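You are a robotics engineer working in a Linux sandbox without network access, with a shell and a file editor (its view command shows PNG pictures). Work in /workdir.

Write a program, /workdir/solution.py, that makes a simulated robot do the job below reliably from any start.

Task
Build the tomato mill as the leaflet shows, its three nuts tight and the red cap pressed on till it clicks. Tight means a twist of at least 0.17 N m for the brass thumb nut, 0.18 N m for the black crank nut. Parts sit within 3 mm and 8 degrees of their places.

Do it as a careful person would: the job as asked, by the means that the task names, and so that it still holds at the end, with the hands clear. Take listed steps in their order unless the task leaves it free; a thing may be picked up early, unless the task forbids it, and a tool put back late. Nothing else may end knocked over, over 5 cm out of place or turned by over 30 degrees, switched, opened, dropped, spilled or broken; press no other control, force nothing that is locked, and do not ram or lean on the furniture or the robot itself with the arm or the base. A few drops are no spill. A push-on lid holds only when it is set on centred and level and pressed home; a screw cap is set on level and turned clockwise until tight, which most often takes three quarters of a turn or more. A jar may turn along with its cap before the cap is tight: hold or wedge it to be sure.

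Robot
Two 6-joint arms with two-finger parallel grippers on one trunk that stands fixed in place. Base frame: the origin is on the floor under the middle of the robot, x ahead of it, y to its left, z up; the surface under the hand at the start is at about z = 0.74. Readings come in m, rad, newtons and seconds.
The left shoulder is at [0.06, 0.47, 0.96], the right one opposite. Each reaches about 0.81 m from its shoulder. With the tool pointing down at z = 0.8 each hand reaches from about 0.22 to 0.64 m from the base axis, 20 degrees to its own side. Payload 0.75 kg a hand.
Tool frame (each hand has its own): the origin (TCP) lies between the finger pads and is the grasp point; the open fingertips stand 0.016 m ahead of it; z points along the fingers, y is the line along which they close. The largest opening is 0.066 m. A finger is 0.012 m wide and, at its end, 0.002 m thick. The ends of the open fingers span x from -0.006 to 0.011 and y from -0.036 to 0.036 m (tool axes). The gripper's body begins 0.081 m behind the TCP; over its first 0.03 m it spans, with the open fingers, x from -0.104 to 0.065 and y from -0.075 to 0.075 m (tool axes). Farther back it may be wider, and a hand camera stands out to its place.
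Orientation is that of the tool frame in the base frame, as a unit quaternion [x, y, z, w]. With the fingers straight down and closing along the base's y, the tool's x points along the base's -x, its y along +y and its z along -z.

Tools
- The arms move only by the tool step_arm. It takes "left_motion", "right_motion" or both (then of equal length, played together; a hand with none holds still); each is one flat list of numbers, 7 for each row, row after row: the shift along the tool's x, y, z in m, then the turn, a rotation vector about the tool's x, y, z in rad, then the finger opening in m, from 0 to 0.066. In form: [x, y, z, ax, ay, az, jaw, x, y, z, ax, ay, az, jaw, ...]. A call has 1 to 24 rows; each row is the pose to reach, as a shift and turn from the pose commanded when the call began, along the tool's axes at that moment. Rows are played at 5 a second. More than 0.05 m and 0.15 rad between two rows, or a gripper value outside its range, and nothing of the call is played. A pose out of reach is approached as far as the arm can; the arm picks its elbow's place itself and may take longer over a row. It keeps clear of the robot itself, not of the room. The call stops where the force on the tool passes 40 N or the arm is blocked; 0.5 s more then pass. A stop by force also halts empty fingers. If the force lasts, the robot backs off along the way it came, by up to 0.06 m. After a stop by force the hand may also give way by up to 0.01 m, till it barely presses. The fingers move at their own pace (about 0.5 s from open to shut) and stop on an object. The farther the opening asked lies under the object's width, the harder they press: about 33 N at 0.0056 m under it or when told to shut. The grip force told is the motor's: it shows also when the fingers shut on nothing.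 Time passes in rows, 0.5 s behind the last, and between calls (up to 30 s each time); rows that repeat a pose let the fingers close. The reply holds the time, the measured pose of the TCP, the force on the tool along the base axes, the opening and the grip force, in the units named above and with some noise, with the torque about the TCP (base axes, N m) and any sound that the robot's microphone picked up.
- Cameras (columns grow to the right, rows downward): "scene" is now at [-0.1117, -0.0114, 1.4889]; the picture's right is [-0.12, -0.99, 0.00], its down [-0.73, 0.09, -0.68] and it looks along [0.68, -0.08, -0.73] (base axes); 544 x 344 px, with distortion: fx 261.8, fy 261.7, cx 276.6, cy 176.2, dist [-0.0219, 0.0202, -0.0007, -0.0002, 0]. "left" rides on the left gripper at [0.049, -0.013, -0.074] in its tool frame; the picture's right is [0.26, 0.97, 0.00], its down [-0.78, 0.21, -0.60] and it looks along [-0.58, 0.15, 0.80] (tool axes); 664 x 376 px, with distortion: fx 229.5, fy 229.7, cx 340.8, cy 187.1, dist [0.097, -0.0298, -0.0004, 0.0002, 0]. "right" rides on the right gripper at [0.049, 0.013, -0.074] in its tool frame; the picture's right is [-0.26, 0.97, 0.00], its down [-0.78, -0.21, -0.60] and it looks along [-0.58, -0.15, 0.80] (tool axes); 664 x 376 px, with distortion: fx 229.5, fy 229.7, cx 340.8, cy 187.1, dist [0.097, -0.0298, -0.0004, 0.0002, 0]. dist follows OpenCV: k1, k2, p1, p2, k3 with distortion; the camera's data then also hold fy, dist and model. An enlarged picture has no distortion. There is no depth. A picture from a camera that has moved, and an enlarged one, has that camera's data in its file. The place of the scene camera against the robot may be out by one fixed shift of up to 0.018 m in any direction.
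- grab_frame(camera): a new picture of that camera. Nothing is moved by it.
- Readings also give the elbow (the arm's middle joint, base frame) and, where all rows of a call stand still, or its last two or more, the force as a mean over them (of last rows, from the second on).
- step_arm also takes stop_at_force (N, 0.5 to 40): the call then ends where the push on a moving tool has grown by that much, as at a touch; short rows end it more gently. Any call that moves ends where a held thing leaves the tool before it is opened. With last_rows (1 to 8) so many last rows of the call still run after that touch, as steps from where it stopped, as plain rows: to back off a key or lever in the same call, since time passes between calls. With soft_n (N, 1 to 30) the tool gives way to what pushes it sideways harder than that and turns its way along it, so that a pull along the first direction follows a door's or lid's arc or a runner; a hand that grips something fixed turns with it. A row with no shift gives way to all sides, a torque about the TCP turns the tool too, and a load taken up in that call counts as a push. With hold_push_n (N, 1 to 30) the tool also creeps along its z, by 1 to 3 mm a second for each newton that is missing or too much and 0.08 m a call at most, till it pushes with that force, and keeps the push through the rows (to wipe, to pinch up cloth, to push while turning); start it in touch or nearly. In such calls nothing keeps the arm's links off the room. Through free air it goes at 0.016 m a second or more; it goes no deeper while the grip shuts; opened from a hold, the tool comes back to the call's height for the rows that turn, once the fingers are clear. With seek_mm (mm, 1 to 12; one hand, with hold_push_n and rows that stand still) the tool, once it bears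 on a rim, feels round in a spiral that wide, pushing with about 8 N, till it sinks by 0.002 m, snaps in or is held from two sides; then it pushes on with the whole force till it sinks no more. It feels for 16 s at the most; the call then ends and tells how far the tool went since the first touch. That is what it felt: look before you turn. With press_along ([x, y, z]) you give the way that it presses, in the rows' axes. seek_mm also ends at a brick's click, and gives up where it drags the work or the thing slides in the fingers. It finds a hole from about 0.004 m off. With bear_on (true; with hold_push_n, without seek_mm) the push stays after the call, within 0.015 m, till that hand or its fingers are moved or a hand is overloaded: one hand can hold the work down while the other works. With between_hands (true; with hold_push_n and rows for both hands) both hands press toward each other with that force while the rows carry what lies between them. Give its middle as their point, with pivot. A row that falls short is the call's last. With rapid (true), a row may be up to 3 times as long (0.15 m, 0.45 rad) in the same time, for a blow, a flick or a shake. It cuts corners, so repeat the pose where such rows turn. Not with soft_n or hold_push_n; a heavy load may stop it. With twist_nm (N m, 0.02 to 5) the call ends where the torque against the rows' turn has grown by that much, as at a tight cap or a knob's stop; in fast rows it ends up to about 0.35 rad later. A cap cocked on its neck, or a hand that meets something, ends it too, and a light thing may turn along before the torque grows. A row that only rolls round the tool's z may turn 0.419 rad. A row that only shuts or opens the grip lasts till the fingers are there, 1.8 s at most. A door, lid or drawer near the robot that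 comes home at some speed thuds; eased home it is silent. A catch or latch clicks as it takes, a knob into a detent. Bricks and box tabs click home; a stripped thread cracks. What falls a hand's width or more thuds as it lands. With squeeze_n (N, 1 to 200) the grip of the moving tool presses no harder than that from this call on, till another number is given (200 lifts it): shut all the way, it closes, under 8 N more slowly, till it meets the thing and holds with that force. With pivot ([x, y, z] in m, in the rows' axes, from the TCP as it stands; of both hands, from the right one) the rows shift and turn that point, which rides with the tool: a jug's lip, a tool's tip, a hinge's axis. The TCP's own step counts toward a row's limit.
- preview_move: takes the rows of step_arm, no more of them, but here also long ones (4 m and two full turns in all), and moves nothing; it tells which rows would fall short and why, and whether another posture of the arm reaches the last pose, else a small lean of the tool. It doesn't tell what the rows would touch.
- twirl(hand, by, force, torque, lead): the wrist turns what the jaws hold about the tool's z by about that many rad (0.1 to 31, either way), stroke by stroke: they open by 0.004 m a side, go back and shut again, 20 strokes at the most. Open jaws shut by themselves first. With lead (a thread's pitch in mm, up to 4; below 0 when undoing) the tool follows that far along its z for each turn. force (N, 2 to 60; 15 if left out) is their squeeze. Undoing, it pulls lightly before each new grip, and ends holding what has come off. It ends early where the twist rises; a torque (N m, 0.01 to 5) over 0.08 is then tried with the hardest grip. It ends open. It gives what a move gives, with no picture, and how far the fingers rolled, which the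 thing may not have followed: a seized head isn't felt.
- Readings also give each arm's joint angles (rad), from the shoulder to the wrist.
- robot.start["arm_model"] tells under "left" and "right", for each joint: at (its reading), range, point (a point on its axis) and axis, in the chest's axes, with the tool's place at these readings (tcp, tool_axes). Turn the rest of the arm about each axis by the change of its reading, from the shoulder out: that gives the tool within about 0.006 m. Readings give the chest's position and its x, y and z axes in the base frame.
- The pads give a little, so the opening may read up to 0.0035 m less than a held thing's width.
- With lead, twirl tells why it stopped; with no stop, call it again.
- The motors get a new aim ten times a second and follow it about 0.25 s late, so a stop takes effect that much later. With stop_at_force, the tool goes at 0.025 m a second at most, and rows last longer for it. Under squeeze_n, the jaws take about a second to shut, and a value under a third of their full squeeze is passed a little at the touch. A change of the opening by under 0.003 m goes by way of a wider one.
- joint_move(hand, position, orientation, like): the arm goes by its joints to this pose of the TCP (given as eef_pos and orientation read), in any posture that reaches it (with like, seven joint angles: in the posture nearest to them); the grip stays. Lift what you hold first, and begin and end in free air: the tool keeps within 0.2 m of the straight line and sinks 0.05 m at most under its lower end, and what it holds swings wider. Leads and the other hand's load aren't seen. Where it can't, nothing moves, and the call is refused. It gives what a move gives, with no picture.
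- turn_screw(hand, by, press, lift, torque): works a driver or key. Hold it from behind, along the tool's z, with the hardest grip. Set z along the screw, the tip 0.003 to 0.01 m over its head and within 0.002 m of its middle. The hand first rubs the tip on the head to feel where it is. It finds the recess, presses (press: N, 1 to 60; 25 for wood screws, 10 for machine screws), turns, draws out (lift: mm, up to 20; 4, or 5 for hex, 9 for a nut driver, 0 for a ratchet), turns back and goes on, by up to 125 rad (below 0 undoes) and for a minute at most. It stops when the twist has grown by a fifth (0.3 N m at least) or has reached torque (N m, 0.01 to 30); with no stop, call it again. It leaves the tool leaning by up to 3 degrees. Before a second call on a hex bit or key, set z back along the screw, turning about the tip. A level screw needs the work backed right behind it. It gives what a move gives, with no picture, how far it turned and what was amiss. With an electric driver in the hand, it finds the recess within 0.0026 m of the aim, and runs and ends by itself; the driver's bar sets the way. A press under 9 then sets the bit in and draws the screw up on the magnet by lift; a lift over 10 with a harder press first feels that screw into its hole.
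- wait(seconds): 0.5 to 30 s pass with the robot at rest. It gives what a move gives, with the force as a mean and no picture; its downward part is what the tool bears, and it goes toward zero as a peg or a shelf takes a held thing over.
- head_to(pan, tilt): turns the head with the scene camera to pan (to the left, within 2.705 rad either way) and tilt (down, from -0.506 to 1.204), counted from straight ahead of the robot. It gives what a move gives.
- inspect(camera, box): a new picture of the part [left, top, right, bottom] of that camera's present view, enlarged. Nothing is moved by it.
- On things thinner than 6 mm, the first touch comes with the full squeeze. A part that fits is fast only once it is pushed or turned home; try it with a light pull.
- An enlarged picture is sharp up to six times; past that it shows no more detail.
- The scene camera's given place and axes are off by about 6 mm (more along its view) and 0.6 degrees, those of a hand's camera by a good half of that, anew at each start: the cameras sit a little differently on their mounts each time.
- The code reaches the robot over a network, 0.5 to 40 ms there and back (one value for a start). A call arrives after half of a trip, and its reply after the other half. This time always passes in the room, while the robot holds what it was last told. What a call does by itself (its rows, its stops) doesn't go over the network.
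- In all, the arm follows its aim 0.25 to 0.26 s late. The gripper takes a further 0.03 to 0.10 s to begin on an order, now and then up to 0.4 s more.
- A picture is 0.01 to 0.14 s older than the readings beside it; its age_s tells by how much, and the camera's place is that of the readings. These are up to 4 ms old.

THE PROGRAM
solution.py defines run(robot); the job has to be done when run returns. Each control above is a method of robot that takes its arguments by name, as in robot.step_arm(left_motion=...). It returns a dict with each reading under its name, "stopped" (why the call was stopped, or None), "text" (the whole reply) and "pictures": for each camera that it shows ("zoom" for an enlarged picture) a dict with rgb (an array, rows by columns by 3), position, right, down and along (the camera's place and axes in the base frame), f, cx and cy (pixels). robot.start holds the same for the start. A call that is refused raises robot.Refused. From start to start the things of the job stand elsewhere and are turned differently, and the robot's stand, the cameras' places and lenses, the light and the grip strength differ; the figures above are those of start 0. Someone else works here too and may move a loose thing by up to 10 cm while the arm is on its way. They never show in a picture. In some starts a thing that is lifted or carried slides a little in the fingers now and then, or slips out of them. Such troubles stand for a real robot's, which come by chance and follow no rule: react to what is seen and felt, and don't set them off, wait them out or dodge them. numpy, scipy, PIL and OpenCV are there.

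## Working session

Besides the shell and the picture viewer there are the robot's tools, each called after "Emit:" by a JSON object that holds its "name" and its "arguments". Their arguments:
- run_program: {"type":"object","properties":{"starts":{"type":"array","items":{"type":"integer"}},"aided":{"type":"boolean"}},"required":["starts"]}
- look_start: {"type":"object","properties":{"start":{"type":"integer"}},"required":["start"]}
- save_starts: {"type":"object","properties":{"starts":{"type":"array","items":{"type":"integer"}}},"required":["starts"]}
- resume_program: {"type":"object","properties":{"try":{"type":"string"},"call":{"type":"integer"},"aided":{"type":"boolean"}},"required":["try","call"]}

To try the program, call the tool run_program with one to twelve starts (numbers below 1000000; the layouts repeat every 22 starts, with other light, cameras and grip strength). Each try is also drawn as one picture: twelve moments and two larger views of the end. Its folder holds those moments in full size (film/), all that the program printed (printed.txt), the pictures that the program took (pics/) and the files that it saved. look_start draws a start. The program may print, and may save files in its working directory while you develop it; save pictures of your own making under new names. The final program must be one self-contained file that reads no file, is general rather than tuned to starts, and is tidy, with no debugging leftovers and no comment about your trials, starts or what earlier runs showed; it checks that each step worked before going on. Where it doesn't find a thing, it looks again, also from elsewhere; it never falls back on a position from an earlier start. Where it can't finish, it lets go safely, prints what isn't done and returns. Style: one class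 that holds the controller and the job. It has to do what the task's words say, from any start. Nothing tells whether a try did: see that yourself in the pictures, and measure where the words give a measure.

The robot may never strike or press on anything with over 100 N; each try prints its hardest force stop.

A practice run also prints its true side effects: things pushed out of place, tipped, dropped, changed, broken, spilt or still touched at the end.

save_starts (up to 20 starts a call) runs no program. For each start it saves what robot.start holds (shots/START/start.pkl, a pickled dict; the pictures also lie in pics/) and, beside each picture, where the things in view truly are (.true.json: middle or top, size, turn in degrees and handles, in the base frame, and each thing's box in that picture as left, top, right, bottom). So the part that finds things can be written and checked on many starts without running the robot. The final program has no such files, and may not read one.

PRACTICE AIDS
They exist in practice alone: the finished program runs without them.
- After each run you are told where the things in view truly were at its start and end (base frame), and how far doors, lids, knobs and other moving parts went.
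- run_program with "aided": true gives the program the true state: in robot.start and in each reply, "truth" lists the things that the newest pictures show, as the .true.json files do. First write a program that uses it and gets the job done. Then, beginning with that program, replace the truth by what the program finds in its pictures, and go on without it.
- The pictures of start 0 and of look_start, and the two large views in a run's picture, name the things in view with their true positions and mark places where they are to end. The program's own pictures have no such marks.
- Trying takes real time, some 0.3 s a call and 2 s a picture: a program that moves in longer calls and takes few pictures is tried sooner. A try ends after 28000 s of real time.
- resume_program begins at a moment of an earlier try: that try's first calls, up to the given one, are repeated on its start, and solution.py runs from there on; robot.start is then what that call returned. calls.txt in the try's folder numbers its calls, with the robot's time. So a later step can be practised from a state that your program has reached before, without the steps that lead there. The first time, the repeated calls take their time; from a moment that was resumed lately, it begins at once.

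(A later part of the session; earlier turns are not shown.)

```bash
cd /workdir; wc -l src/*.py; cat src/a_geometry.py src/g_class.py
```

```text
   196 src/a_geometry.py
   175 src/b_shapes.py
   163 src/c_vision.py
   126 src/d_grasps.py
    99 src/e_tables.py
   107 src/f_find.py
   176 src/g_class.py
   213 src/h_look.py
   294 src/i_plan.py
   148 src/j_move.py
   285 src/k_hands.py
   195 src/m_job.py
  2177 total
"""Builds the tomato mill with two soft arms, guided by the head camera and the hand cameras.

All poses are 4 x 4 matrices in the base frame unless their name says otherwise. The head camera
finds the parts; every later picture refines one Kalman filter over the parts' poses and the
errors of the arms' readings. Each part is fetched by a planned grasp, measured in the fingers,
lowered into its seat and looked at again before the next step begins.
"""
from collections import namedtuple
from itertools import product
from types import SimpleNamespace

import cv2
import numpy as np
from scipy.spatial import ConvexHull
from scipy.spatial.transform import Rotation

MM = 0.001
TABLE = 0.74
X, Y, Z = np.eye(3)


# ---------------------------------------------------------------- poses

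def rot_x(a):
    c, s = np.cos(a), np.sin(a)
    return np.array([[1.0, 0, 0], [0, c, -s], [0, s, c]])


def rot_y(a):
    c, s = np.cos(a), np.sin(a)
    return np.array([[c, 0, s], [0, 1.0, 0], [-s, 0, c]])


def rot_z(a):
    c, s = np.cos(a), np.sin(a)
    return np.array([[c, -s, 0], [s, c, 0], [0, 0, 1.0]])


def rot(vector):
    return cv2.Rodrigues(np.array(vector, float))[0]


def rotvec(R):
    return Rotation.from_matrix(R).as_rotvec()


def pose(R=None, p=(0, 0, 0)):
    T = np.eye(4)
    if R is not None:
        T[:3, :3] = R
    T[:3, 3] = p
    return T


def shift(p):
    return pose(None, p)


def spin(a):
    return pose(rot_z(a))


def inv(T):
    return pose(T[:3, :3].T, -T[:3, :3].T @ T[:3, 3])


def apply(T, P):
    return np.asarray(P) @ T[:3, :3].T + T[:3, 3]


def norm(v):
    return np.linalg.norm(v, axis=-1)


def unit(v):
    return v / (norm(v)[..., None] + 1e-12)


def wrap(a, period=2 * np.pi):
    return (a + period / 2) % period - period / 2


def heading(v):
    return np.arctan2(v[1], v[0])


def angle(u, v):
    return np.arccos(np.clip(unit(u) @ unit(v), -1, 1))


def twist(A, B):
    """The shift of the origin and the turn that lead from pose A to pose B."""
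    return np.r_[B[:3, 3] - A[:3, 3], rotvec(B[:3, :3] @ A[:3, :3].T)]


def nudged(T, x, pivot=None):
    """T shifted by x[:3] and turned by x[3:] about the pivot, which is its origin by default."""
    pivot = T[:3, 3] if pivot is None else pivot
    R = rot(x[3:])
    return pose(R, pivot + x[:3] - R @ pivot) @ T


def lever(source, target):
    """Turns a small move about the point source into the same move about the point target."""
    A = np.eye(6)
    A[:3, 3:] = np.cross(np.eye(3), target - source).T
    return A


def gap_to_line(P, a, b):
    """How far the points P lie from the stretch between a and b."""
    t = np.clip(((P - a) * (b - a)).sum(axis=-1) / (norm(b - a) ** 2 + 1e-12), 0, 1)
    return norm(P - a - t[..., None] * (b - a))


def spread(*sigmas):
    """A covariance from six deviations: three in mm, three in degrees."""
    return np.diag(np.r_[np.array(sigmas[:3]) * MM, np.radians(sigmas[3:])] ** 2)


# ---------------------------------------------------------------- the arms

SIDE = {'left': -1.0, 'right': 1.0}
OTHER = {'left': 'right', 'right': 'left'}
UPPER_ARM, FOREARM, HAND = np.array([0.05955, 0, 0.3]), 0.3, 0.1997
STRAIGHT = heading(UPPER_ARM[::-2])
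JOINT_LOW = np.array([-0.9, -1.6, STRAIGHT + 0.3, -2.2, 0.12, -2.95])
JOINT_HIGH = np.array([2.2, 1.22, 2.75, 2.2, 2.12, 2.95])
OPEN = 0.066


def shoulder(hand):
    return np.array([0.06, -0.47 * SIDE[hand], 0.96])


def chain(hand, q):
    """The tool's pose, and the axis and a point on the axis of each joint."""
    s, base = SIDE[hand], shoulder(hand)
    waist = rot_z(s * q[0])
    elbow = base + waist @ rot_y(q[1]) @ UPPER_ARM
    forearm = waist @ rot_y(q[1] + q[2])
    wrist = elbow + forearm[:, 2] * FOREARM
    rolled = forearm @ rot_z(s * q[3])
    R = rolled @ rot_y(q[4]) @ rot_z(s * q[5])
    axes = np.array([s * Z, waist[:, 1], waist[:, 1], s * forearm[:, 2], rolled[:, 1], s * R[:, 2]])
    return pose(R, wrist + R[:, 2] * HAND), axes, np.array([base, base, elbow, wrist, wrist, wrist])


def forward(hand, q):
    return chain(hand, q)[0]


def jacobian(hand, q):
    T, axes, points = chain(hand, q)
    return np.vstack([np.cross(axes, T[:3, 3] - points).T, axes.T])


def inverse(hand, T):
    """The joint angles for one or many tool poses, with the elbow up; NaN where they lie out of reach."""
    s, upper = SIDE[hand], np.hypot(UPPER_ARM[0], UPPER_ARM[2])
    x, y, z = np.moveaxis(T[..., :3, 3] - T[..., :3, 2] * HAND - shoulder(hand), -1, 0)
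    cosine = (x * x + y * y + z * z - upper ** 2 - FOREARM ** 2) / (2 * upper * FOREARM)
    bend, waist = np.arccos(np.where(np.abs(cosine) < 1, cosine, np.nan)), np.arctan2(y, x)
    lift = np.arctan2(np.hypot(x, y), z) - np.arctan2(FOREARM * np.sin(bend), upper + FOREARM * cosine)
    cw, sw, cp, sp = np.cos(waist), np.sin(waist), np.cos(lift + bend), np.sin(lift + bend)
    forearm = np.stack([cw * cp, sw * cp, -sp, -sw, cw, 0 * cw, cw * sp, sw * sp, cp], axis=-1)
    M = forearm.reshape(*np.shape(x), 3, 3) @ T[..., :3, :3]
    return np.stack([s * waist, lift - STRAIGHT, bend + STRAIGHT, s * np.arctan2(M[..., 1, 2], M[..., 0, 2]),
                     np.arccos(np.clip(M[..., 2, 2], -1, 1)), s * np.arctan2(M[..., 2, 1], -M[..., 2, 0])], axis=-1)


def joint_loads(hand, q, force=np.zeros(3)):
    """The torques on the joints from the arm's own weight and from a force on the tool."""
    T, axes, points = chain(hand, q)
    places = np.array([0.35 * points[1] + 0.65 * points[2], (points[2] + points[3]) / 2,
                       apply(T, [-0.01, 0, -0.105]), T[:3, 3]])
    forces = np.array([-7.8 * Z, -7.4 * Z, -7.6 * Z, force])
    borne = np.arange(6)[:, None] <= np.array([1, 3, 5, 5])
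    moments = np.cross(places - points[:, None], forces)
    return np.einsum('jkx,jx,jk->j', moments, axes, borne)


def pointing(hand, p, tilt=0.0, roll=0.0, lean=0.0):
    """A tool pose at p that points down, tilted away from the shoulder and leaning to one side."""
    s = SIDE[hand]
    return pose(rot_z(heading(p - shoulder(hand))) @ rot_x(s * lean) @ rot_y(np.pi - tilt) @ rot_z(s * roll), p)


def camera_mount(hand):
    """The nominal pose of a hand's camera in its tool frame."""
    s = SIDE[hand]
    along = unit(np.array([-0.5770, -0.1528 * s, 0.8023]))
    down = unit(np.cross(along, [-0.2558 * s, 0.9667, 0]))
    return pose(np.c_[np.cross(down, along), down, along], [0.0485, 0.01285 * s, -0.0734])


# ---------------------------------------------------------------- the controller and the job

class Trouble(Exception):
    """A step did not go as it should."""


class Astray(Trouble):
    """A part is not where it was thought to be."""

    def __init__(self, part, how):
        super().__init__('the %s %s' % (part.name, how))
        self.part = part


class MillBuilder:
    """Drives the arms, keeps the estimate of the scene, and builds the mill step by step."""

    def __init__(self, robot):
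        self.robot = robot
        self.covariance = np.zeros((0, 0))
        self.head = SimpleNamespace(error=np.zeros(6), slot=self.new_slot(HEAD_DOUBT))
        self.arms = {hand: SimpleNamespace(
            q=None, aim=None, jaw=OPEN, opening=OPEN, force=None, twist=None, held=None,
            mount=camera_mount(hand), error=np.zeros(len(ARM_DOUBT)), slot=self.new_slot(ARM_DOUBT),
            looked_from=np.zeros(6), drive=DRIVE.copy(),
            drive_doubt=np.array([np.diag(row ** 2) for row in DRIVE_DOUBT]))
            for hand in SIDE}
        self.parts = {name: SimpleNamespace(
            name=name, kind=kind, shape=SHAPES[kind], pose=None, slot=self.new_slot(np.eye(6)),
            hand=None, in_hand=None, source=None, fitter=None, mounted=False, visited=[])
            for name, kind in PARTS.items()}
        self.furniture, self.overview, self.worker = [DECK], None, 'right'
        self.lenses = robot.start['pictures']
        self.read(robot.start)
        for arm in self.arms.values():
            arm.aim = arm.q

    # ------------------------------------------------------------ the estimate

    def new_slot(self, doubt):
        first = len(self.covariance)
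        self.covariance = np.pad(self.covariance, (0, len(doubt)))
        self.covariance[first:, first:] = doubt
        return slice(first, first + len(doubt))

    def forget(self, slot, doubt):
        self.covariance[slot], self.covariance[:, slot] = 0, 0
        self.covariance[slot, slot] = doubt

    def read(self, reply):
        """Takes in a reply's readings; the tool's pose is told more finely than the joint angles."""
        weights = np.array([6, 6, 6, 1, 1, 1.0])
        for hand, arm in self.arms.items():
            q = np.delete(np.array(reply[hand + '_joint angles']), 2)
            told = pose(Rotation.from_quat(reply[hand + '_orientation']).as_matrix(), reply[hand + '_eef_pos'])
            J = jacobian(hand, q) * weights[:, None]
            arm.q = q + np.linalg.solve(J.T @ J + np.eye(6), J.T @ (weights * twist(forward(hand, q), told)))
            arm.opening, arm.force = reply[hand + '_opening'], np.array(reply[hand + '_contact_force'])
            arm.twist = -told[:3, 2] @ reply[hand + '_ft_torque']
        self.carry()
        return reply

    def carry(self):
        """Lets the held parts follow their hands."""
        for hand, arm in self.arms.items():
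            if arm.held:
                arm.held.pose = self.tool(hand) @ arm.held.in_hand

    def loads(self, hand, q, push=np.zeros(3)):
        held = self.arms[hand].held
        return joint_loads(hand, q, -push - (KINDS[held.kind].weight * Z if held else 0))

    def tool(self, hand, q=None):
        """The true pose of the tool at the joint readings q, or as it stands."""
        arm = self.arms[hand]
        q = arm.q if q is None else q
        offsets, flex, base, tip, local = np.split(arm.error, ERROR_GROUPS)
        return nudged(shift(base) @ forward(hand, q + offsets + flex * self.loads(hand, q)) @ shift(tip), local)

    def joints(self, hand, T):
        """The joint readings at which the tool truly has the pose T; None if it cannot get there."""
        offsets, flex, base, tip, local = np.split(self.arms[hand].error, ERROR_GROUPS)
        true = inverse(hand, shift(-base) @ nudged(T, -local) @ shift(-tip))
        if np.isnan(true).any():
            return None
        q = true - offsets - flex * self.loads(hand, true - offsets)
        q = true - offsets - flex * self.loads(hand, q)
        q[5] = wrap(q[5])
        return q if np.all((q > JOINT_LOW) & (q < JOINT_HIGH)) else None

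    def snap(self, camera, point=None, radius=None):
        """A picture, of the whole view or enlarged about a point of the room."""
        native = self.lenses[camera]
        size = np.array(native['rgb'].shape[1::-1])
        middle, half = size / 2, size / 2
        if point is not None:
            seen = apply(inv(self.head.pose if camera == 'scene' else self.tool(camera) @ self.arms[camera].mount),
                         point)
            depth = max(seen[2], 0.03)
            slope = np.clip(seen[:2] / depth, -1.4, 1.4)
            slope *= 1 + native['dist'][0] * (slope @ slope) + native['dist'][1] * (slope @ slope) ** 2
            half = size / size[1] * np.clip(native['f'] * radius / depth, size[1] / 12, size[1] / 2)
            middle = np.clip(native['f'] * slope + [native['cx'], native['cy']], half, size - half)
        box = [int(round(value)) for value in (*(middle - half), *(middle + half))]
        shot = self.robot.inspect(camera=camera, box=box)['pictures']['zoom']
        picture = make_picture(shot['rgb'], shot['f'], (shot['cx'], shot['cy']), None)
        picture.camera, picture.arms = camera, {hand: (arm.q, arm.opening) for hand, arm in self.arms.items()}
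        if camera == 'scene':
            axes = Rotation.from_matrix(np.c_[shot['right'], shot['down'], shot['along']]).as_matrix()
            self.head.pose = picture.told = pose(axes, shot['position'])
        return self.placed(picture)

    def placed(self, picture):
        """Gives a picture its camera's pose and its screens as they are estimated now."""
        picture.screens = []
        for hand, (q, opening) in picture.arms.items():
            picture.screens.append((fingers(opening), self.tool(hand, q)))
            if hand == picture.camera:
                picture.eye = self.tool(hand, q) @ self.arms[hand].mount
            else:
                picture.screens.append((Shape(balls=[self.balls(hand, q, opening)[2 * len(FINGER_BALLS):]]), np.eye(4)))
        if picture.camera == 'scene':
            picture.eye = nudged(picture.told, self.head.error)
        return picture

    def arm_columns(self, hand, q, pivot):
        """How each error of an arm moves its tool about the pivot."""
        # What the model of the arm leaves unexplained holds only near the posture in which it was seen.
        arm = self.arms[hand]
        local, kept = slice(arm.slot.stop - 6, arm.slot.stop), np.exp(-norm((q - arm.looked_from) * POSTURE_SCALE))
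        arm.looked_from = q
        arm.error[-6:] *= kept
        self.covariance[local] *= kept
        self.covariance[:, local] *= kept
        self.covariance[local, local] += (1 - kept ** 2) * ARM_DOUBT[-6:, -6:]
        self.carry()
        T, J = self.tool(hand, q), jacobian(hand, q + arm.error[:6])
        return lever(T[:3, 3], pivot) @ np.c_[J, J * self.loads(hand, q), np.eye(6, 3), np.eye(6, 3) @ T[:3, :3], np.eye(6)]

    def sensitivity(self, picture, pivot, part=None):
        """How each error of the estimate moves a part, about the pivot, against a picture's camera.

        A held part's own error is a move about the pads, in the tool's axes."""
        H = np.zeros((6, len(self.covariance)))
        if part and part.hand:
            H[:, self.arms[part.hand].slot] = self.arm_columns(part.hand, picture.arms[part.hand][0], pivot)
            T = self.tool(part.hand)
            H[:, part.slot] = lever(apply(T, PADS), pivot) @ np.kron(np.eye(2), T[:3, :3])
        elif part:
            H[:, part.slot] = lever(part.pose[:3, 3], pivot)
        if picture.camera == 'scene':
            H[:, self.head.slot] = -lever(picture.eye[:3, 3], pivot)
        else:
            H[:, self.arms[picture.camera].slot] -= self.arm_columns(picture.camera, picture.arms[picture.camera][0], pivot)
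            self.placed(picture)
        return H

    def absorb(self, H, prior, found):
        """The Kalman update for a fit that was made with this prior."""
        gain = self.covariance @ H.T @ np.linalg.inv(prior)
        self.covariance -= gain @ (prior - np.linalg.inv(np.linalg.inv(prior) + found.information)) @ gain.T
        self.covariance = (self.covariance + self.covariance.T) / 2
        change = gain @ found.move
        for owner in (self.head, *self.arms.values()):
            owner.error += change[owner.slot]
        for part in self.parts.values():
            if part.hand:
                part.in_hand = nudged(part.in_hand, change[part.slot], PADS)
            elif part.pose is not None:
                part.pose = nudged(part.pose, change[part.slot])
        self.carry()

    def lying(self):
        """The parts whose place is known and that no hand holds."""
        return [part for part in self.parts.values() if part.pose is not None and not part.hand]
```

```bash
cd /workdir; cat src/j_move.py
```

```text
    # ------------------------------------------------------------ moving

    def aim_for(self, hand, q, way, push=np.zeros(3)):
        """The aim that brings the joints to the readings q: it lies beyond by the sag and the friction."""
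        return q + (np.c_[self.loads(hand, q, push), np.ones(6), way] * self.arms[hand].drive).sum(axis=1)

    def play(self, hand, path, learn=True):
        """Leads a hand through a list of joint readings."""
        arm = self.arms[hand]
        aims, last, way = [arm.aim], arm.q, np.zeros(6)
        for q in path:
            if q is not last:
                way = np.sign(q - last) * (np.abs(q - last) > 2e-4)
            last, aim = q, self.aim_for(hand, q, way)
            step = twist(forward(hand, aims[-1]), forward(hand, aim))
            aims += list(np.linspace(aims[-1], aim, int(max(norm(step[:3]) / 0.046, norm(step[3:]) / 0.14)) + 2)[1:])
        first, reply = arm.q, self.send(hand, aims[1:])
        if learn and not reply['stopped']:
            self.learn_drive(hand, way, np.abs(arm.q - first) < 4e-4)
        return reply

    def send(self, hand, aims, **options):
        """Plays one row for each aim of the joints."""
        arm = self.arms[hand]
        for i in range(0, len(aims), 24):
            back = inv(forward(hand, arm.aim))
            steps = [back @ forward(hand, aim) for aim in aims[i:i + 24]]
            rows = [float(value) for T in steps for value in (*T[:3, 3], *rotvec(T[:3, :3]), arm.jaw)]
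            reply = self.read(self.robot.step_arm(**{hand + '_motion': rows}, **options))
            arm.aim = arm.q if reply['stopped'] else aims[i:i + 24][-1]
            if reply['stopped']:
                break
        return reply

    def learn_drive(self, hand, way, stuck):
        """Refines each moved joint's sag and friction from how far it came to rest short of its aim."""
        arm = self.arms[hand]
        terms = np.c_[self.loads(hand, arm.q), np.ones(6), way]
        lag = arm.aim - arm.q + way * stuck * 1.5e-3
        for j in np.flatnonzero(way):
            doubt = arm.drive_doubt[j] + DRIVE_DRIFT
            gain = doubt @ terms[j] / (terms[j] @ doubt @ terms[j] + DRIVE_NOISE[j] ** 2)
            arm.drive[j] += gain * (lag[j] - terms[j] @ arm.drive[j])
            arm.drive_doubt[j] = doubt - np.outer(gain, terms[j] @ doubt)
        arm.drive[:, 2] = np.clip(arm.drive[:, 2], 0, 0.025)

    def in_steps(self, hand, corners, pace):
        """Joint readings along straight joint moves between corners, with the tool at most pace apart."""
        path = []
        for a, b in zip(corners, corners[1:]):
            T = [forward(hand, q) for q in np.linspace(a, b, 4)]
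            steps = np.array([twist(A, B) for A, B in zip(T, T[1:])])
            path += list(np.linspace(a, b, int(3 * max(norm(steps[:, :3]).max() / pace,
                                                       norm(steps[:, 3:]).max() / 0.13)) + 2)[1:])
        return path

    def unhindered(self, hand, reply):
        if reply['stopped']:
            raise Trouble('the %s arm was stopped: %s' % (hand, reply['stopped']))
        return reply

    def run_through(self, hand, path, learn=True):
        """Plays a path that should meet nothing."""
        return self.unhindered(hand, self.play(hand, path + path[-1:], learn))

    def follow(self, hand, corners):
        self.run_through(hand, self.in_steps(hand, corners, 0.025 if self.arms[hand].held else 0.04))

    def reachable(self, hand, T):
        q = self.joints(hand, T)
        if q is None:
            raise Trouble('the %s arm cannot reach %s' % (hand, T[:3, 3].round(3)))
        return q

    def travel(self, hand, goal):
        """Takes the tool to a pose by a planned way, with the other arm out of the way."""
        self.follow(hand, self.route(hand, self.reachable(hand, goal)))

    def park(self, hand):
        if np.abs(self.arms[hand].q - PARKED).max() > 0.1:
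            self.follow(hand, self.route(hand, PARKED))

    def line(self, hand, goal, pace):
        """Joint readings that lead the tool straight to a pose."""
        start = self.tool(hand)
        way = twist(start, goal)
        count = int(max(norm(way[:3]) / pace, norm(way[3:]) / 0.08)) + 1
        return [self.reachable(hand, nudged(start, way * (i + 1) / count)) for i in range(count)]

    def glide(self, hand, goal, pace=0.01, learn=True):
        return self.run_through(hand, self.line(hand, goal, pace), learn)

    def loosen(self, hand):
        """Rocks every joint a little, which teaches the controller their friction."""
        for sign in (1, 1, -1, -1, 1, -1):
            self.play(hand, [self.arms[hand].q + sign * 0.008 * np.array([1, 1, -1, 1, 1, 1])] * 2)

    def miss(self, hand, goal, points):
        """How far the tool is off a goal, in units of the finest steps, and how the joints change that.

        It is counted at points given in the tool's frame, and as a turn."""
        T = self.tool(hand)
        A = np.vstack([lever(T[:3, 3], p)[:3] / FINE[:3, None] / len(points) ** 0.5 for p in apply(T, points)]
                      + [np.eye(6)[3:] / FINE[3:, None]])
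        return A @ twist(T, goal), A @ jacobian(hand, self.arms[hand].q + self.arms[hand].error[:6])

    def correction(self, hand, goal, points):
        """Joint readings nearer to a goal; small errors are left to the wrist, which sticks the least."""
        miss, J = self.miss(hand, goal, points)
        options = []
        for large in product((0, 1), repeat=3):
            used = J * [*large, 1, 1, 1]
            step = np.linalg.solve(used.T @ used + 400 * np.eye(6), used.T @ miss)
            options.append((norm(miss - used @ step) ** 2 + 2.5 * sum(large), self.arms[hand].q + step))
        return min(options, key=lambda option: option[0])[1]

    def settle(self, hand, goal, slack, points=(PADS,)):
        """Brings the tool to a nearby pose in free air, within slack times the finest steps it can make."""
        for _ in range(8):
            if np.abs(self.miss(hand, goal, points)[0]).max() < slack:
                return
            self.run_through(hand, [self.correction(hand, goal, points)])

    def steer(self, hand, goals, points, step=np.zeros(6)):
        """The aims of the large joints go on by a step, and the wrist leads the tool through nearby goals."""
        arm, aims = self.arms[hand], []
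        last = arm.q
        for goal in goals:
            miss, J = self.miss(hand, goal, points)
            q = arm.q + step + np.r_[0, 0, 0, np.linalg.solve(J[:, 3:].T @ J[:, 3:] + 400 * np.eye(3), J[:, 3:].T @ miss)]
            aims.append(np.r_[(arm.aim + step)[:3], self.aim_for(hand, q, np.clip((q - last) / 0.002, -1, 1))[3:]])
            last = q
        return self.unhindered(hand, self.send(hand, aims))

    def relax(self, hand):
        """Takes the push out of an arm."""
        self.play(hand, [self.arms[hand].q] * 2, learn=False)

    def roll(self, hand, to, jaw, pace=0.41, **options):
        """Sets the fingers, then turns only the last joint, clockwise as the angle rises."""
        arm = self.arms[hand]
        arm.jaw, to = jaw, SIDE[hand] * to
        rolls = np.linspace(arm.aim[5], to, int(abs(to - arm.aim[5]) / pace) + 2)
        return self.send(hand, [np.r_[arm.aim[:5], roll] for roll in rolls], **options)

    def set_jaw(self, hand, opening):
        self.arms[hand].jaw = float(np.clip(opening, 0, OPEN))
        return self.send(hand, [self.arms[hand].aim])
```

```bash
cd /workdir; cat src/k_hands.py
```

```text
    # ------------------------------------------------------------ taking and placing

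    def take_hold(self, part, hand, grasp):
        """Closes a hand on a part, looking at it on the way."""
        arm = self.arms[hand]
        self.set_jaw(hand, grasp.opening)
        self.travel(hand, backed(part.pose @ grasp.pose))
        expected = part.pose
        if not self.look_at(hand, part, 0.02) or norm(twist(expected, part.pose)[:3]) > 0.008:
            raise Astray(part, 'is not where it was')
        self.observe_all(self.snap(hand))
        self.glide(hand, backed(part.pose @ grasp.pose, 0.02))
        if not self.look_at(hand, part):
            raise Astray(part, 'is not where it was')
        self.settle(hand, backed(part.pose @ grasp.pose, 0.012), 4)
        self.glide(hand, part.pose @ grasp.pose, 0.004)
        self.settle(hand, part.pose @ grasp.pose, 2.5)
        self.set_jaw(hand, 0)
        if not grasp.width - 0.005 < arm.opening < grasp.width + 0.004:
            raise Astray(part, 'is not between the fingers')

    def pick(self, part, hand, grasp):
        """Takes a part and lifts it."""
        arm = self.arms[hand]
        self.park(OTHER[hand])
        self.take_hold(part, hand, grasp)
        # Closing centres the part between the pads and turns a flat one along them.
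        part.source = part.pose
        seen, planned = inv(self.tool(hand)) @ part.pose, inv(grasp.pose)
        move = twist(planned @ shift(apply(grasp.pose, PADS)), seen @ shift(apply(grasp.pose, PADS)))
        part.hand, part.in_hand, part.mounted = hand, nudged(planned, move * [1, 0, 1, 0, 1, 0], PADS), False
        arm.held = part
        self.forget(part.slot, HELD_DOUBTS[0])
        self.glide(hand, shift(LIFT * Z) @ self.tool(hand), 0.006)
        self.look_at_held(hand)

    def haul(self, hand, by):
        """Slides what the hand has hold of over the table; gives the way that it has come.

        The waist is soft: where it strains, strokes of the stiffer joints keep the load sliding."""
        arm, start, width = self.arms[hand], self.tool(hand), self.arms[hand].opening
        for stroke in range(40):
            T = self.tool(hand)
            rest = by - (T - start)[:3, 3] * [1, 1, 0]
            if norm(rest) < 0.005 or arm.opening < width - 0.003:
                break
            if stroke % 4 < 2 and abs(arm.aim[0] - arm.q[0]) > 0.8 * WAIST_LEAD:
                outward = unit((T[:3, 3] - shoulder(hand)) * [1, 1, 0])
                rest = rest - outward * (0.03 + max(rest @ outward, 0))
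            aim = arm.aim + self.reachable(hand, shift(rest * min(1, 0.025 / norm(rest))) @ T) - arm.q
            aim[0] = np.clip(aim[0], arm.q[0] - WAIST_LEAD, arm.q[0] + WAIST_LEAD)
            self.send(hand, list(np.linspace(arm.aim, aim, 4)[1:]))
        self.relax(hand)
        return (self.tool(hand) - start)[:3, 3] * [1, 1, 0]

    def let_go(self, hand, opening):
        arm = self.arms[hand]
        arm.held.hand, arm.held = None, None
        self.set_jaw(hand, opening)

    def withdraw(self, hand):
        self.glide(hand, backed(self.tool(hand)), 0.007)

    def look_at_held(self, hand):
        """Measures how the part sits in the fingers; gives the picture."""
        part = self.arms[hand].held
        picture = self.close_up(hand, part)
        if not self.observe(picture, part, HELD_DOUBTS):
            raise Trouble('the %s does not show in the fingers' % part.name)
        return picture

    def over(self, hand, target, height):
        """The tool's pose that holds its part at a height above a target."""
        return target @ shift(height * Z) @ inv(self.arms[hand].held.in_hand)

    def put_down(self, hand, target, opening):
        """Stands the held part on the table."""
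        part = self.arms[hand].held
        self.travel(hand, self.over(hand, target, LIFT))
        self.look_at_held(hand)
        self.glide(hand, self.over(hand, target, 0.003), 0.006)
        self.glide(hand, self.over(hand, target, -0.0025), 0.002, learn=False)
        self.let_go(hand, opening)
        self.lay(part, part.pose, 2)
        self.withdraw(hand)
        if not self.look_at(hand, part):
            raise Astray(part, 'did not stay where it was put')

    def seat(self, part):
        """The pose in which a part belongs in the mill."""
        seat = SEATS[part.name]
        support = self.parts[seat.support].pose
        if seat.support == 'crank':
            return support @ shift(np.array(seat.place) * MM)
        yaw, along = heading(support[:3, 0]), heading(self.parts['stand'].pose[:3, 0])
        yaw = {'rotor': along, 'crank': along + wrap(yaw - along, np.pi / 2)}.get(part.kind, yaw)
        return pose(rot_z(yaw), support[:3, 3] + rot_z(yaw) @ np.array(seat.place) * MM)

    def look_at_seat(self, hand, whole):
        """Measures the held part and the mill beneath it, from its own hand and from the other one."""
        part, other = self.arms[hand].held, OTHER[hand]
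        if whole:
            self.observe_mill(self.snap(hand))
            self.observe_mill(self.snap(other, apply(self.parts['stand'].pose, 0.11 * Z), 0.13))
        self.observe_mill(self.look_at_held(hand))
        picture = self.close_up(other, part, 0.02)
        self.observe_mill(picture)
        self.observe(picture, part, [0] + HELD_DOUBTS[1:2])

    def height(self, part):
        """How far the highest of a part's mating points is above its place."""
        points = np.array(SEATS[part.name].points) * MM
        return (apply(part.pose, points) - points)[:, 2].max() - self.seat(part)[2, 3]

    def mating(self, part):
        """A held part's mating points in the tool's frame."""
        return apply(part.in_hand, np.array(SEATS[part.name].points) * MM)

    def approach(self, hand, turn):
        """Carries the held part over the mill and posts the other hand's camera; gives its goal by height."""
        part, other = self.arms[hand].held, OTHER[hand]

        def goal(height, aside=np.zeros(3), yaw=0.0):
            return self.over(hand, shift(aside) @ self.seat(part) @ turn @ spin(yaw), height)

        self.travel(hand, goal(SEATS[part.name].clear * MM))
        self.set_jaw(other, OPEN)
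        self.follow(other, self.route(other, self.choose_lookout(other, part)))
        self.look_at_seat(hand, True)
        return goal

    def hover(self, hand, goal):
        """Brings the held part just over its seat, looks once more, and sets the shoulder going downward."""
        arm = self.arms[hand]
        height = (SEATS[arm.held.name].entry + 7) * MM
        self.glide(hand, goal(height), 0.005)
        self.look_at_seat(hand, False)
        self.settle(hand, goal(height), 2.5, self.mating(arm.held))
        for _ in range(2):
            self.run_through(hand, [arm.q + [0, 0.003, 0, 0, 0, 0]])

    def feel_round(self, hand, goal, radius):
        """Lets the held part circle and turn a little on what it bears on."""
        part = self.arms[hand].held
        level, turn = (part.pose - self.seat(part))[2, 3], {'hopper': 6, 'bridge': 6, 'crank': 30}.get(part.kind, 0)
        sizes = radius * np.r_[np.linspace(0.3, 1, 12), 1, 1, 1, 0.7, 0.3, 0]
        self.steer(hand, [goal(level, size * rot_z(0.85 * i)[0], turn * size * np.sin(1.3 * i))
                          for i, size in enumerate(sizes)], self.mating(part))

    def sink(self, hand, goal):
        """Lowers the held part till it bears, and feels round as long as that is short of its place."""
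        arm = self.arms[hand]
        part, seat, free = arm.held, SEATS[arm.held.name], arm.force[2]
        aimed, felt_at, felt, waited = (part.pose - self.seat(part))[2, 3], np.inf, 0, 0
        while True:
            level, points = (part.pose - self.seat(part))[2, 3], self.mating(part)
            bearing = arm.force[2] - free > TOUCH and level - aimed > 0.003 or level - aimed > LEAD
            felt = felt if felt_at - level < 0.0015 else 0
            if level < -0.003 or bearing and (level < seat.floor * MM or felt == 3):
                return
            if bearing:
                felt_at, felt = level, felt + 1
                self.feel_round(hand, goal, (0.8 + 0.9 * felt) * MM)
                continue
            off = norm((apply(goal(level), points) - apply(self.tool(hand), points))[:, :2]).max()
            wait = -0.5 < level / MM - seat.entry < 3.5 and off > 0.6 * MM and waited < 5
            J = jacobian(hand, arm.q + arm.error[:6])
            if level / MM > seat.entry - 3:
                # The shoulder alone lowers the part almost straight, whenever it breaks free.
                drop = 0 if wait else 1.5 * MM
                step = np.eye(6)[1] * -drop / (lever(self.tool(hand)[:3, 3], part.pose[:3, 3]) @ J)[2, 1]
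            else:
                drop = 3 * MM if level / MM > seat.floor + 2 else 2 * MM
                step = np.linalg.solve(J, -drop * np.eye(6)[2])
            aimed, waited = aimed - drop, waited + wait
            self.steer(hand, [goal(level)], points, step)

    def insert(self, hand, goal):
        """Lowers the held part into its place, till the cameras see it there."""
        part = self.arms[hand].held
        for _ in range(4):
            self.hover(hand, goal)
            for _ in range(2):
                self.sink(hand, goal)
                self.jostle()
                self.look_at_seat(hand, False)
                if self.height(part) < (SEATS[part.name].floor + 0.5) * MM:
                    return
                self.relax(hand)
                if self.height(part) > (SEATS[part.name].entry - 3) * MM:
                    break
        raise Trouble('the %s does not go into its place' % part.name)

    def release(self, hand, opening, height=0.0):
        """Lets go of a part that has gone into its place, or onto its thread at some height."""
        part = self.arms[hand].held
        self.relax(hand)
        self.let_go(hand, opening)
        seat = self.seat(part)
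        part.pose, part.mounted = seat @ shift(height * Z) @ spin(heading(part.pose[:3, 0]) - heading(seat[:3, 0])), True
        self.tie(part, self.parts[SEATS[part.name].support], spread(0.7, 0.7, 1, 0.5, 0.5, 1))

    def sits(self, part):
        """Whether both hands' cameras show a part in its place."""
        seen = []
        for hand in SIDE:
            picture = self.close_up(hand, part, 0.02)
            self.observe_mill(picture)
            seen.append(self.observe(picture, part, [0, spread(2, 2, 4, 3, 3, 5)]))
        if not any(seen):
            raise Astray(part, 'does not show in its place')
        off = twist(self.seat(part), part.pose)
        return norm(off[:2]) < 0.003 and self.height(part) < 0.003 and angle(part.pose[:3, 2], Z) < 0.12

    def over_nut(self, hand, part):
        """The tool's pose round a nut, pointing straight down and rolled as it is."""
        R = self.tool(hand)[:3, :3]
        return pose(rot(np.cross(R[:, 2], -Z)) @ R, part.pose[:3, 3] + NUT_GRASP * Z)

    def start_nut(self, hand, rolls):
        """Gives the held nut its first turn under a light push and lets go of it on its thread."""
        part = self.arms[hand].held
        self.roll(hand, rolls[1], 0, twist_nm=0.15)
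        self.jostle()
        self.look_at_seat(hand, False)
        if self.height(part) > SEATS[part.name].floor * MM:
            raise Trouble('the %s does not take its thread' % part.name)
        self.release(hand, NUT_OPENING, self.height(part))

    def tighten(self, hand, limit):
        """Turns a nut in small steps, till it bears the twist wanted or the fingers begin to roll off it.

        Gives the greatest twist that it has borne."""
        arm = self.arms[hand]
        roll, borne = SIDE[hand] * arm.aim[5] + 0.1, 0.0
        self.roll(hand, roll, NUT_OPENING)
        friction = arm.twist
        self.roll(hand, roll, 0)
        start, width = self.tool(hand), arm.opening
        while borne < TIGHT and roll < limit:
            roll += 0.25 if borne < 0.07 else 0.1
            self.unhindered(hand, self.roll(hand, roll, 0))
            borne = max(borne, arm.twist - friction)
            if norm((self.tool(hand) - start)[:2, 3]) > 0.003 or arm.opening < width - 0.0015:
                break
        return borne

    def screw(self, part, hand, rolls):
        """Runs a nut down its thread in strokes between two rolls, and tightens it."""
        arm, snug, borne = self.arms[hand], self.height(part) < 0, [0.0]
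        for _ in range(int(80 / np.ptp(rolls)) + 6):
            self.roll(hand, rolls[0], NUT_OPENING)
            picture = self.close_up(hand, part)
            self.track(picture, *self.groups()[0])
            if not self.observe(picture, part, [spread(0.2, 0.2, 0.4, 0.2, 0.2, 0), spread(2, 2, 2, 1, 1, 0)]):
                raise Astray(part, 'does not show on its thread')
            self.settle(hand, self.over_nut(hand, part), 2.5)
            start = SIDE[hand] * arm.q[5]
            if snug:
                borne.append(self.tighten(hand, rolls[1]))
                snug = borne[-1] > 0.07
            else:
                pace = 0.41 if self.height(part) > 0.0018 else 0.2
                if self.roll(hand, rolls[1], 0, pace, twist_nm=0.08)['stopped']:
                    self.relax(hand)
                    snug = True
            part.pose = shift(-Z * PITCH * (SIDE[hand] * arm.q[5] - start) / (2 * np.pi)) @ part.pose
            # Fingers that roll off early still prove the twist, if they have reached it twice.
            if borne[-1] > TIGHT or sorted(borne)[-2:][0] > 0.8 * TIGHT:
                self.set_jaw(hand, NUT_OPENING)
                self.jostle()
                return
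        raise Trouble('the %s does not get tight' % part.name)

    def press(self, hand):
        """Pushes the held cap down harder and harder, as long as it keeps to the pin; tells whether it clicked."""
        arm, cap = self.arms[hand], self.arms[hand].held
        q, free, way = arm.q, arm.force[2], np.sign(-jacobian(hand, arm.q)[2].round(1))
        for push in range(3, 70, 3):
            reply = self.send(hand, [self.aim_for(hand, q, way, -push * Z)])
            off = (cap.pose - self.seat(cap))[:3, 3]
            if 'click' in reply['text'] or reply['stopped'] or arm.force[2] - free > 28 or off[2] < -0.004:
                break
        self.jostle()
        return 'click' in reply['text']
```

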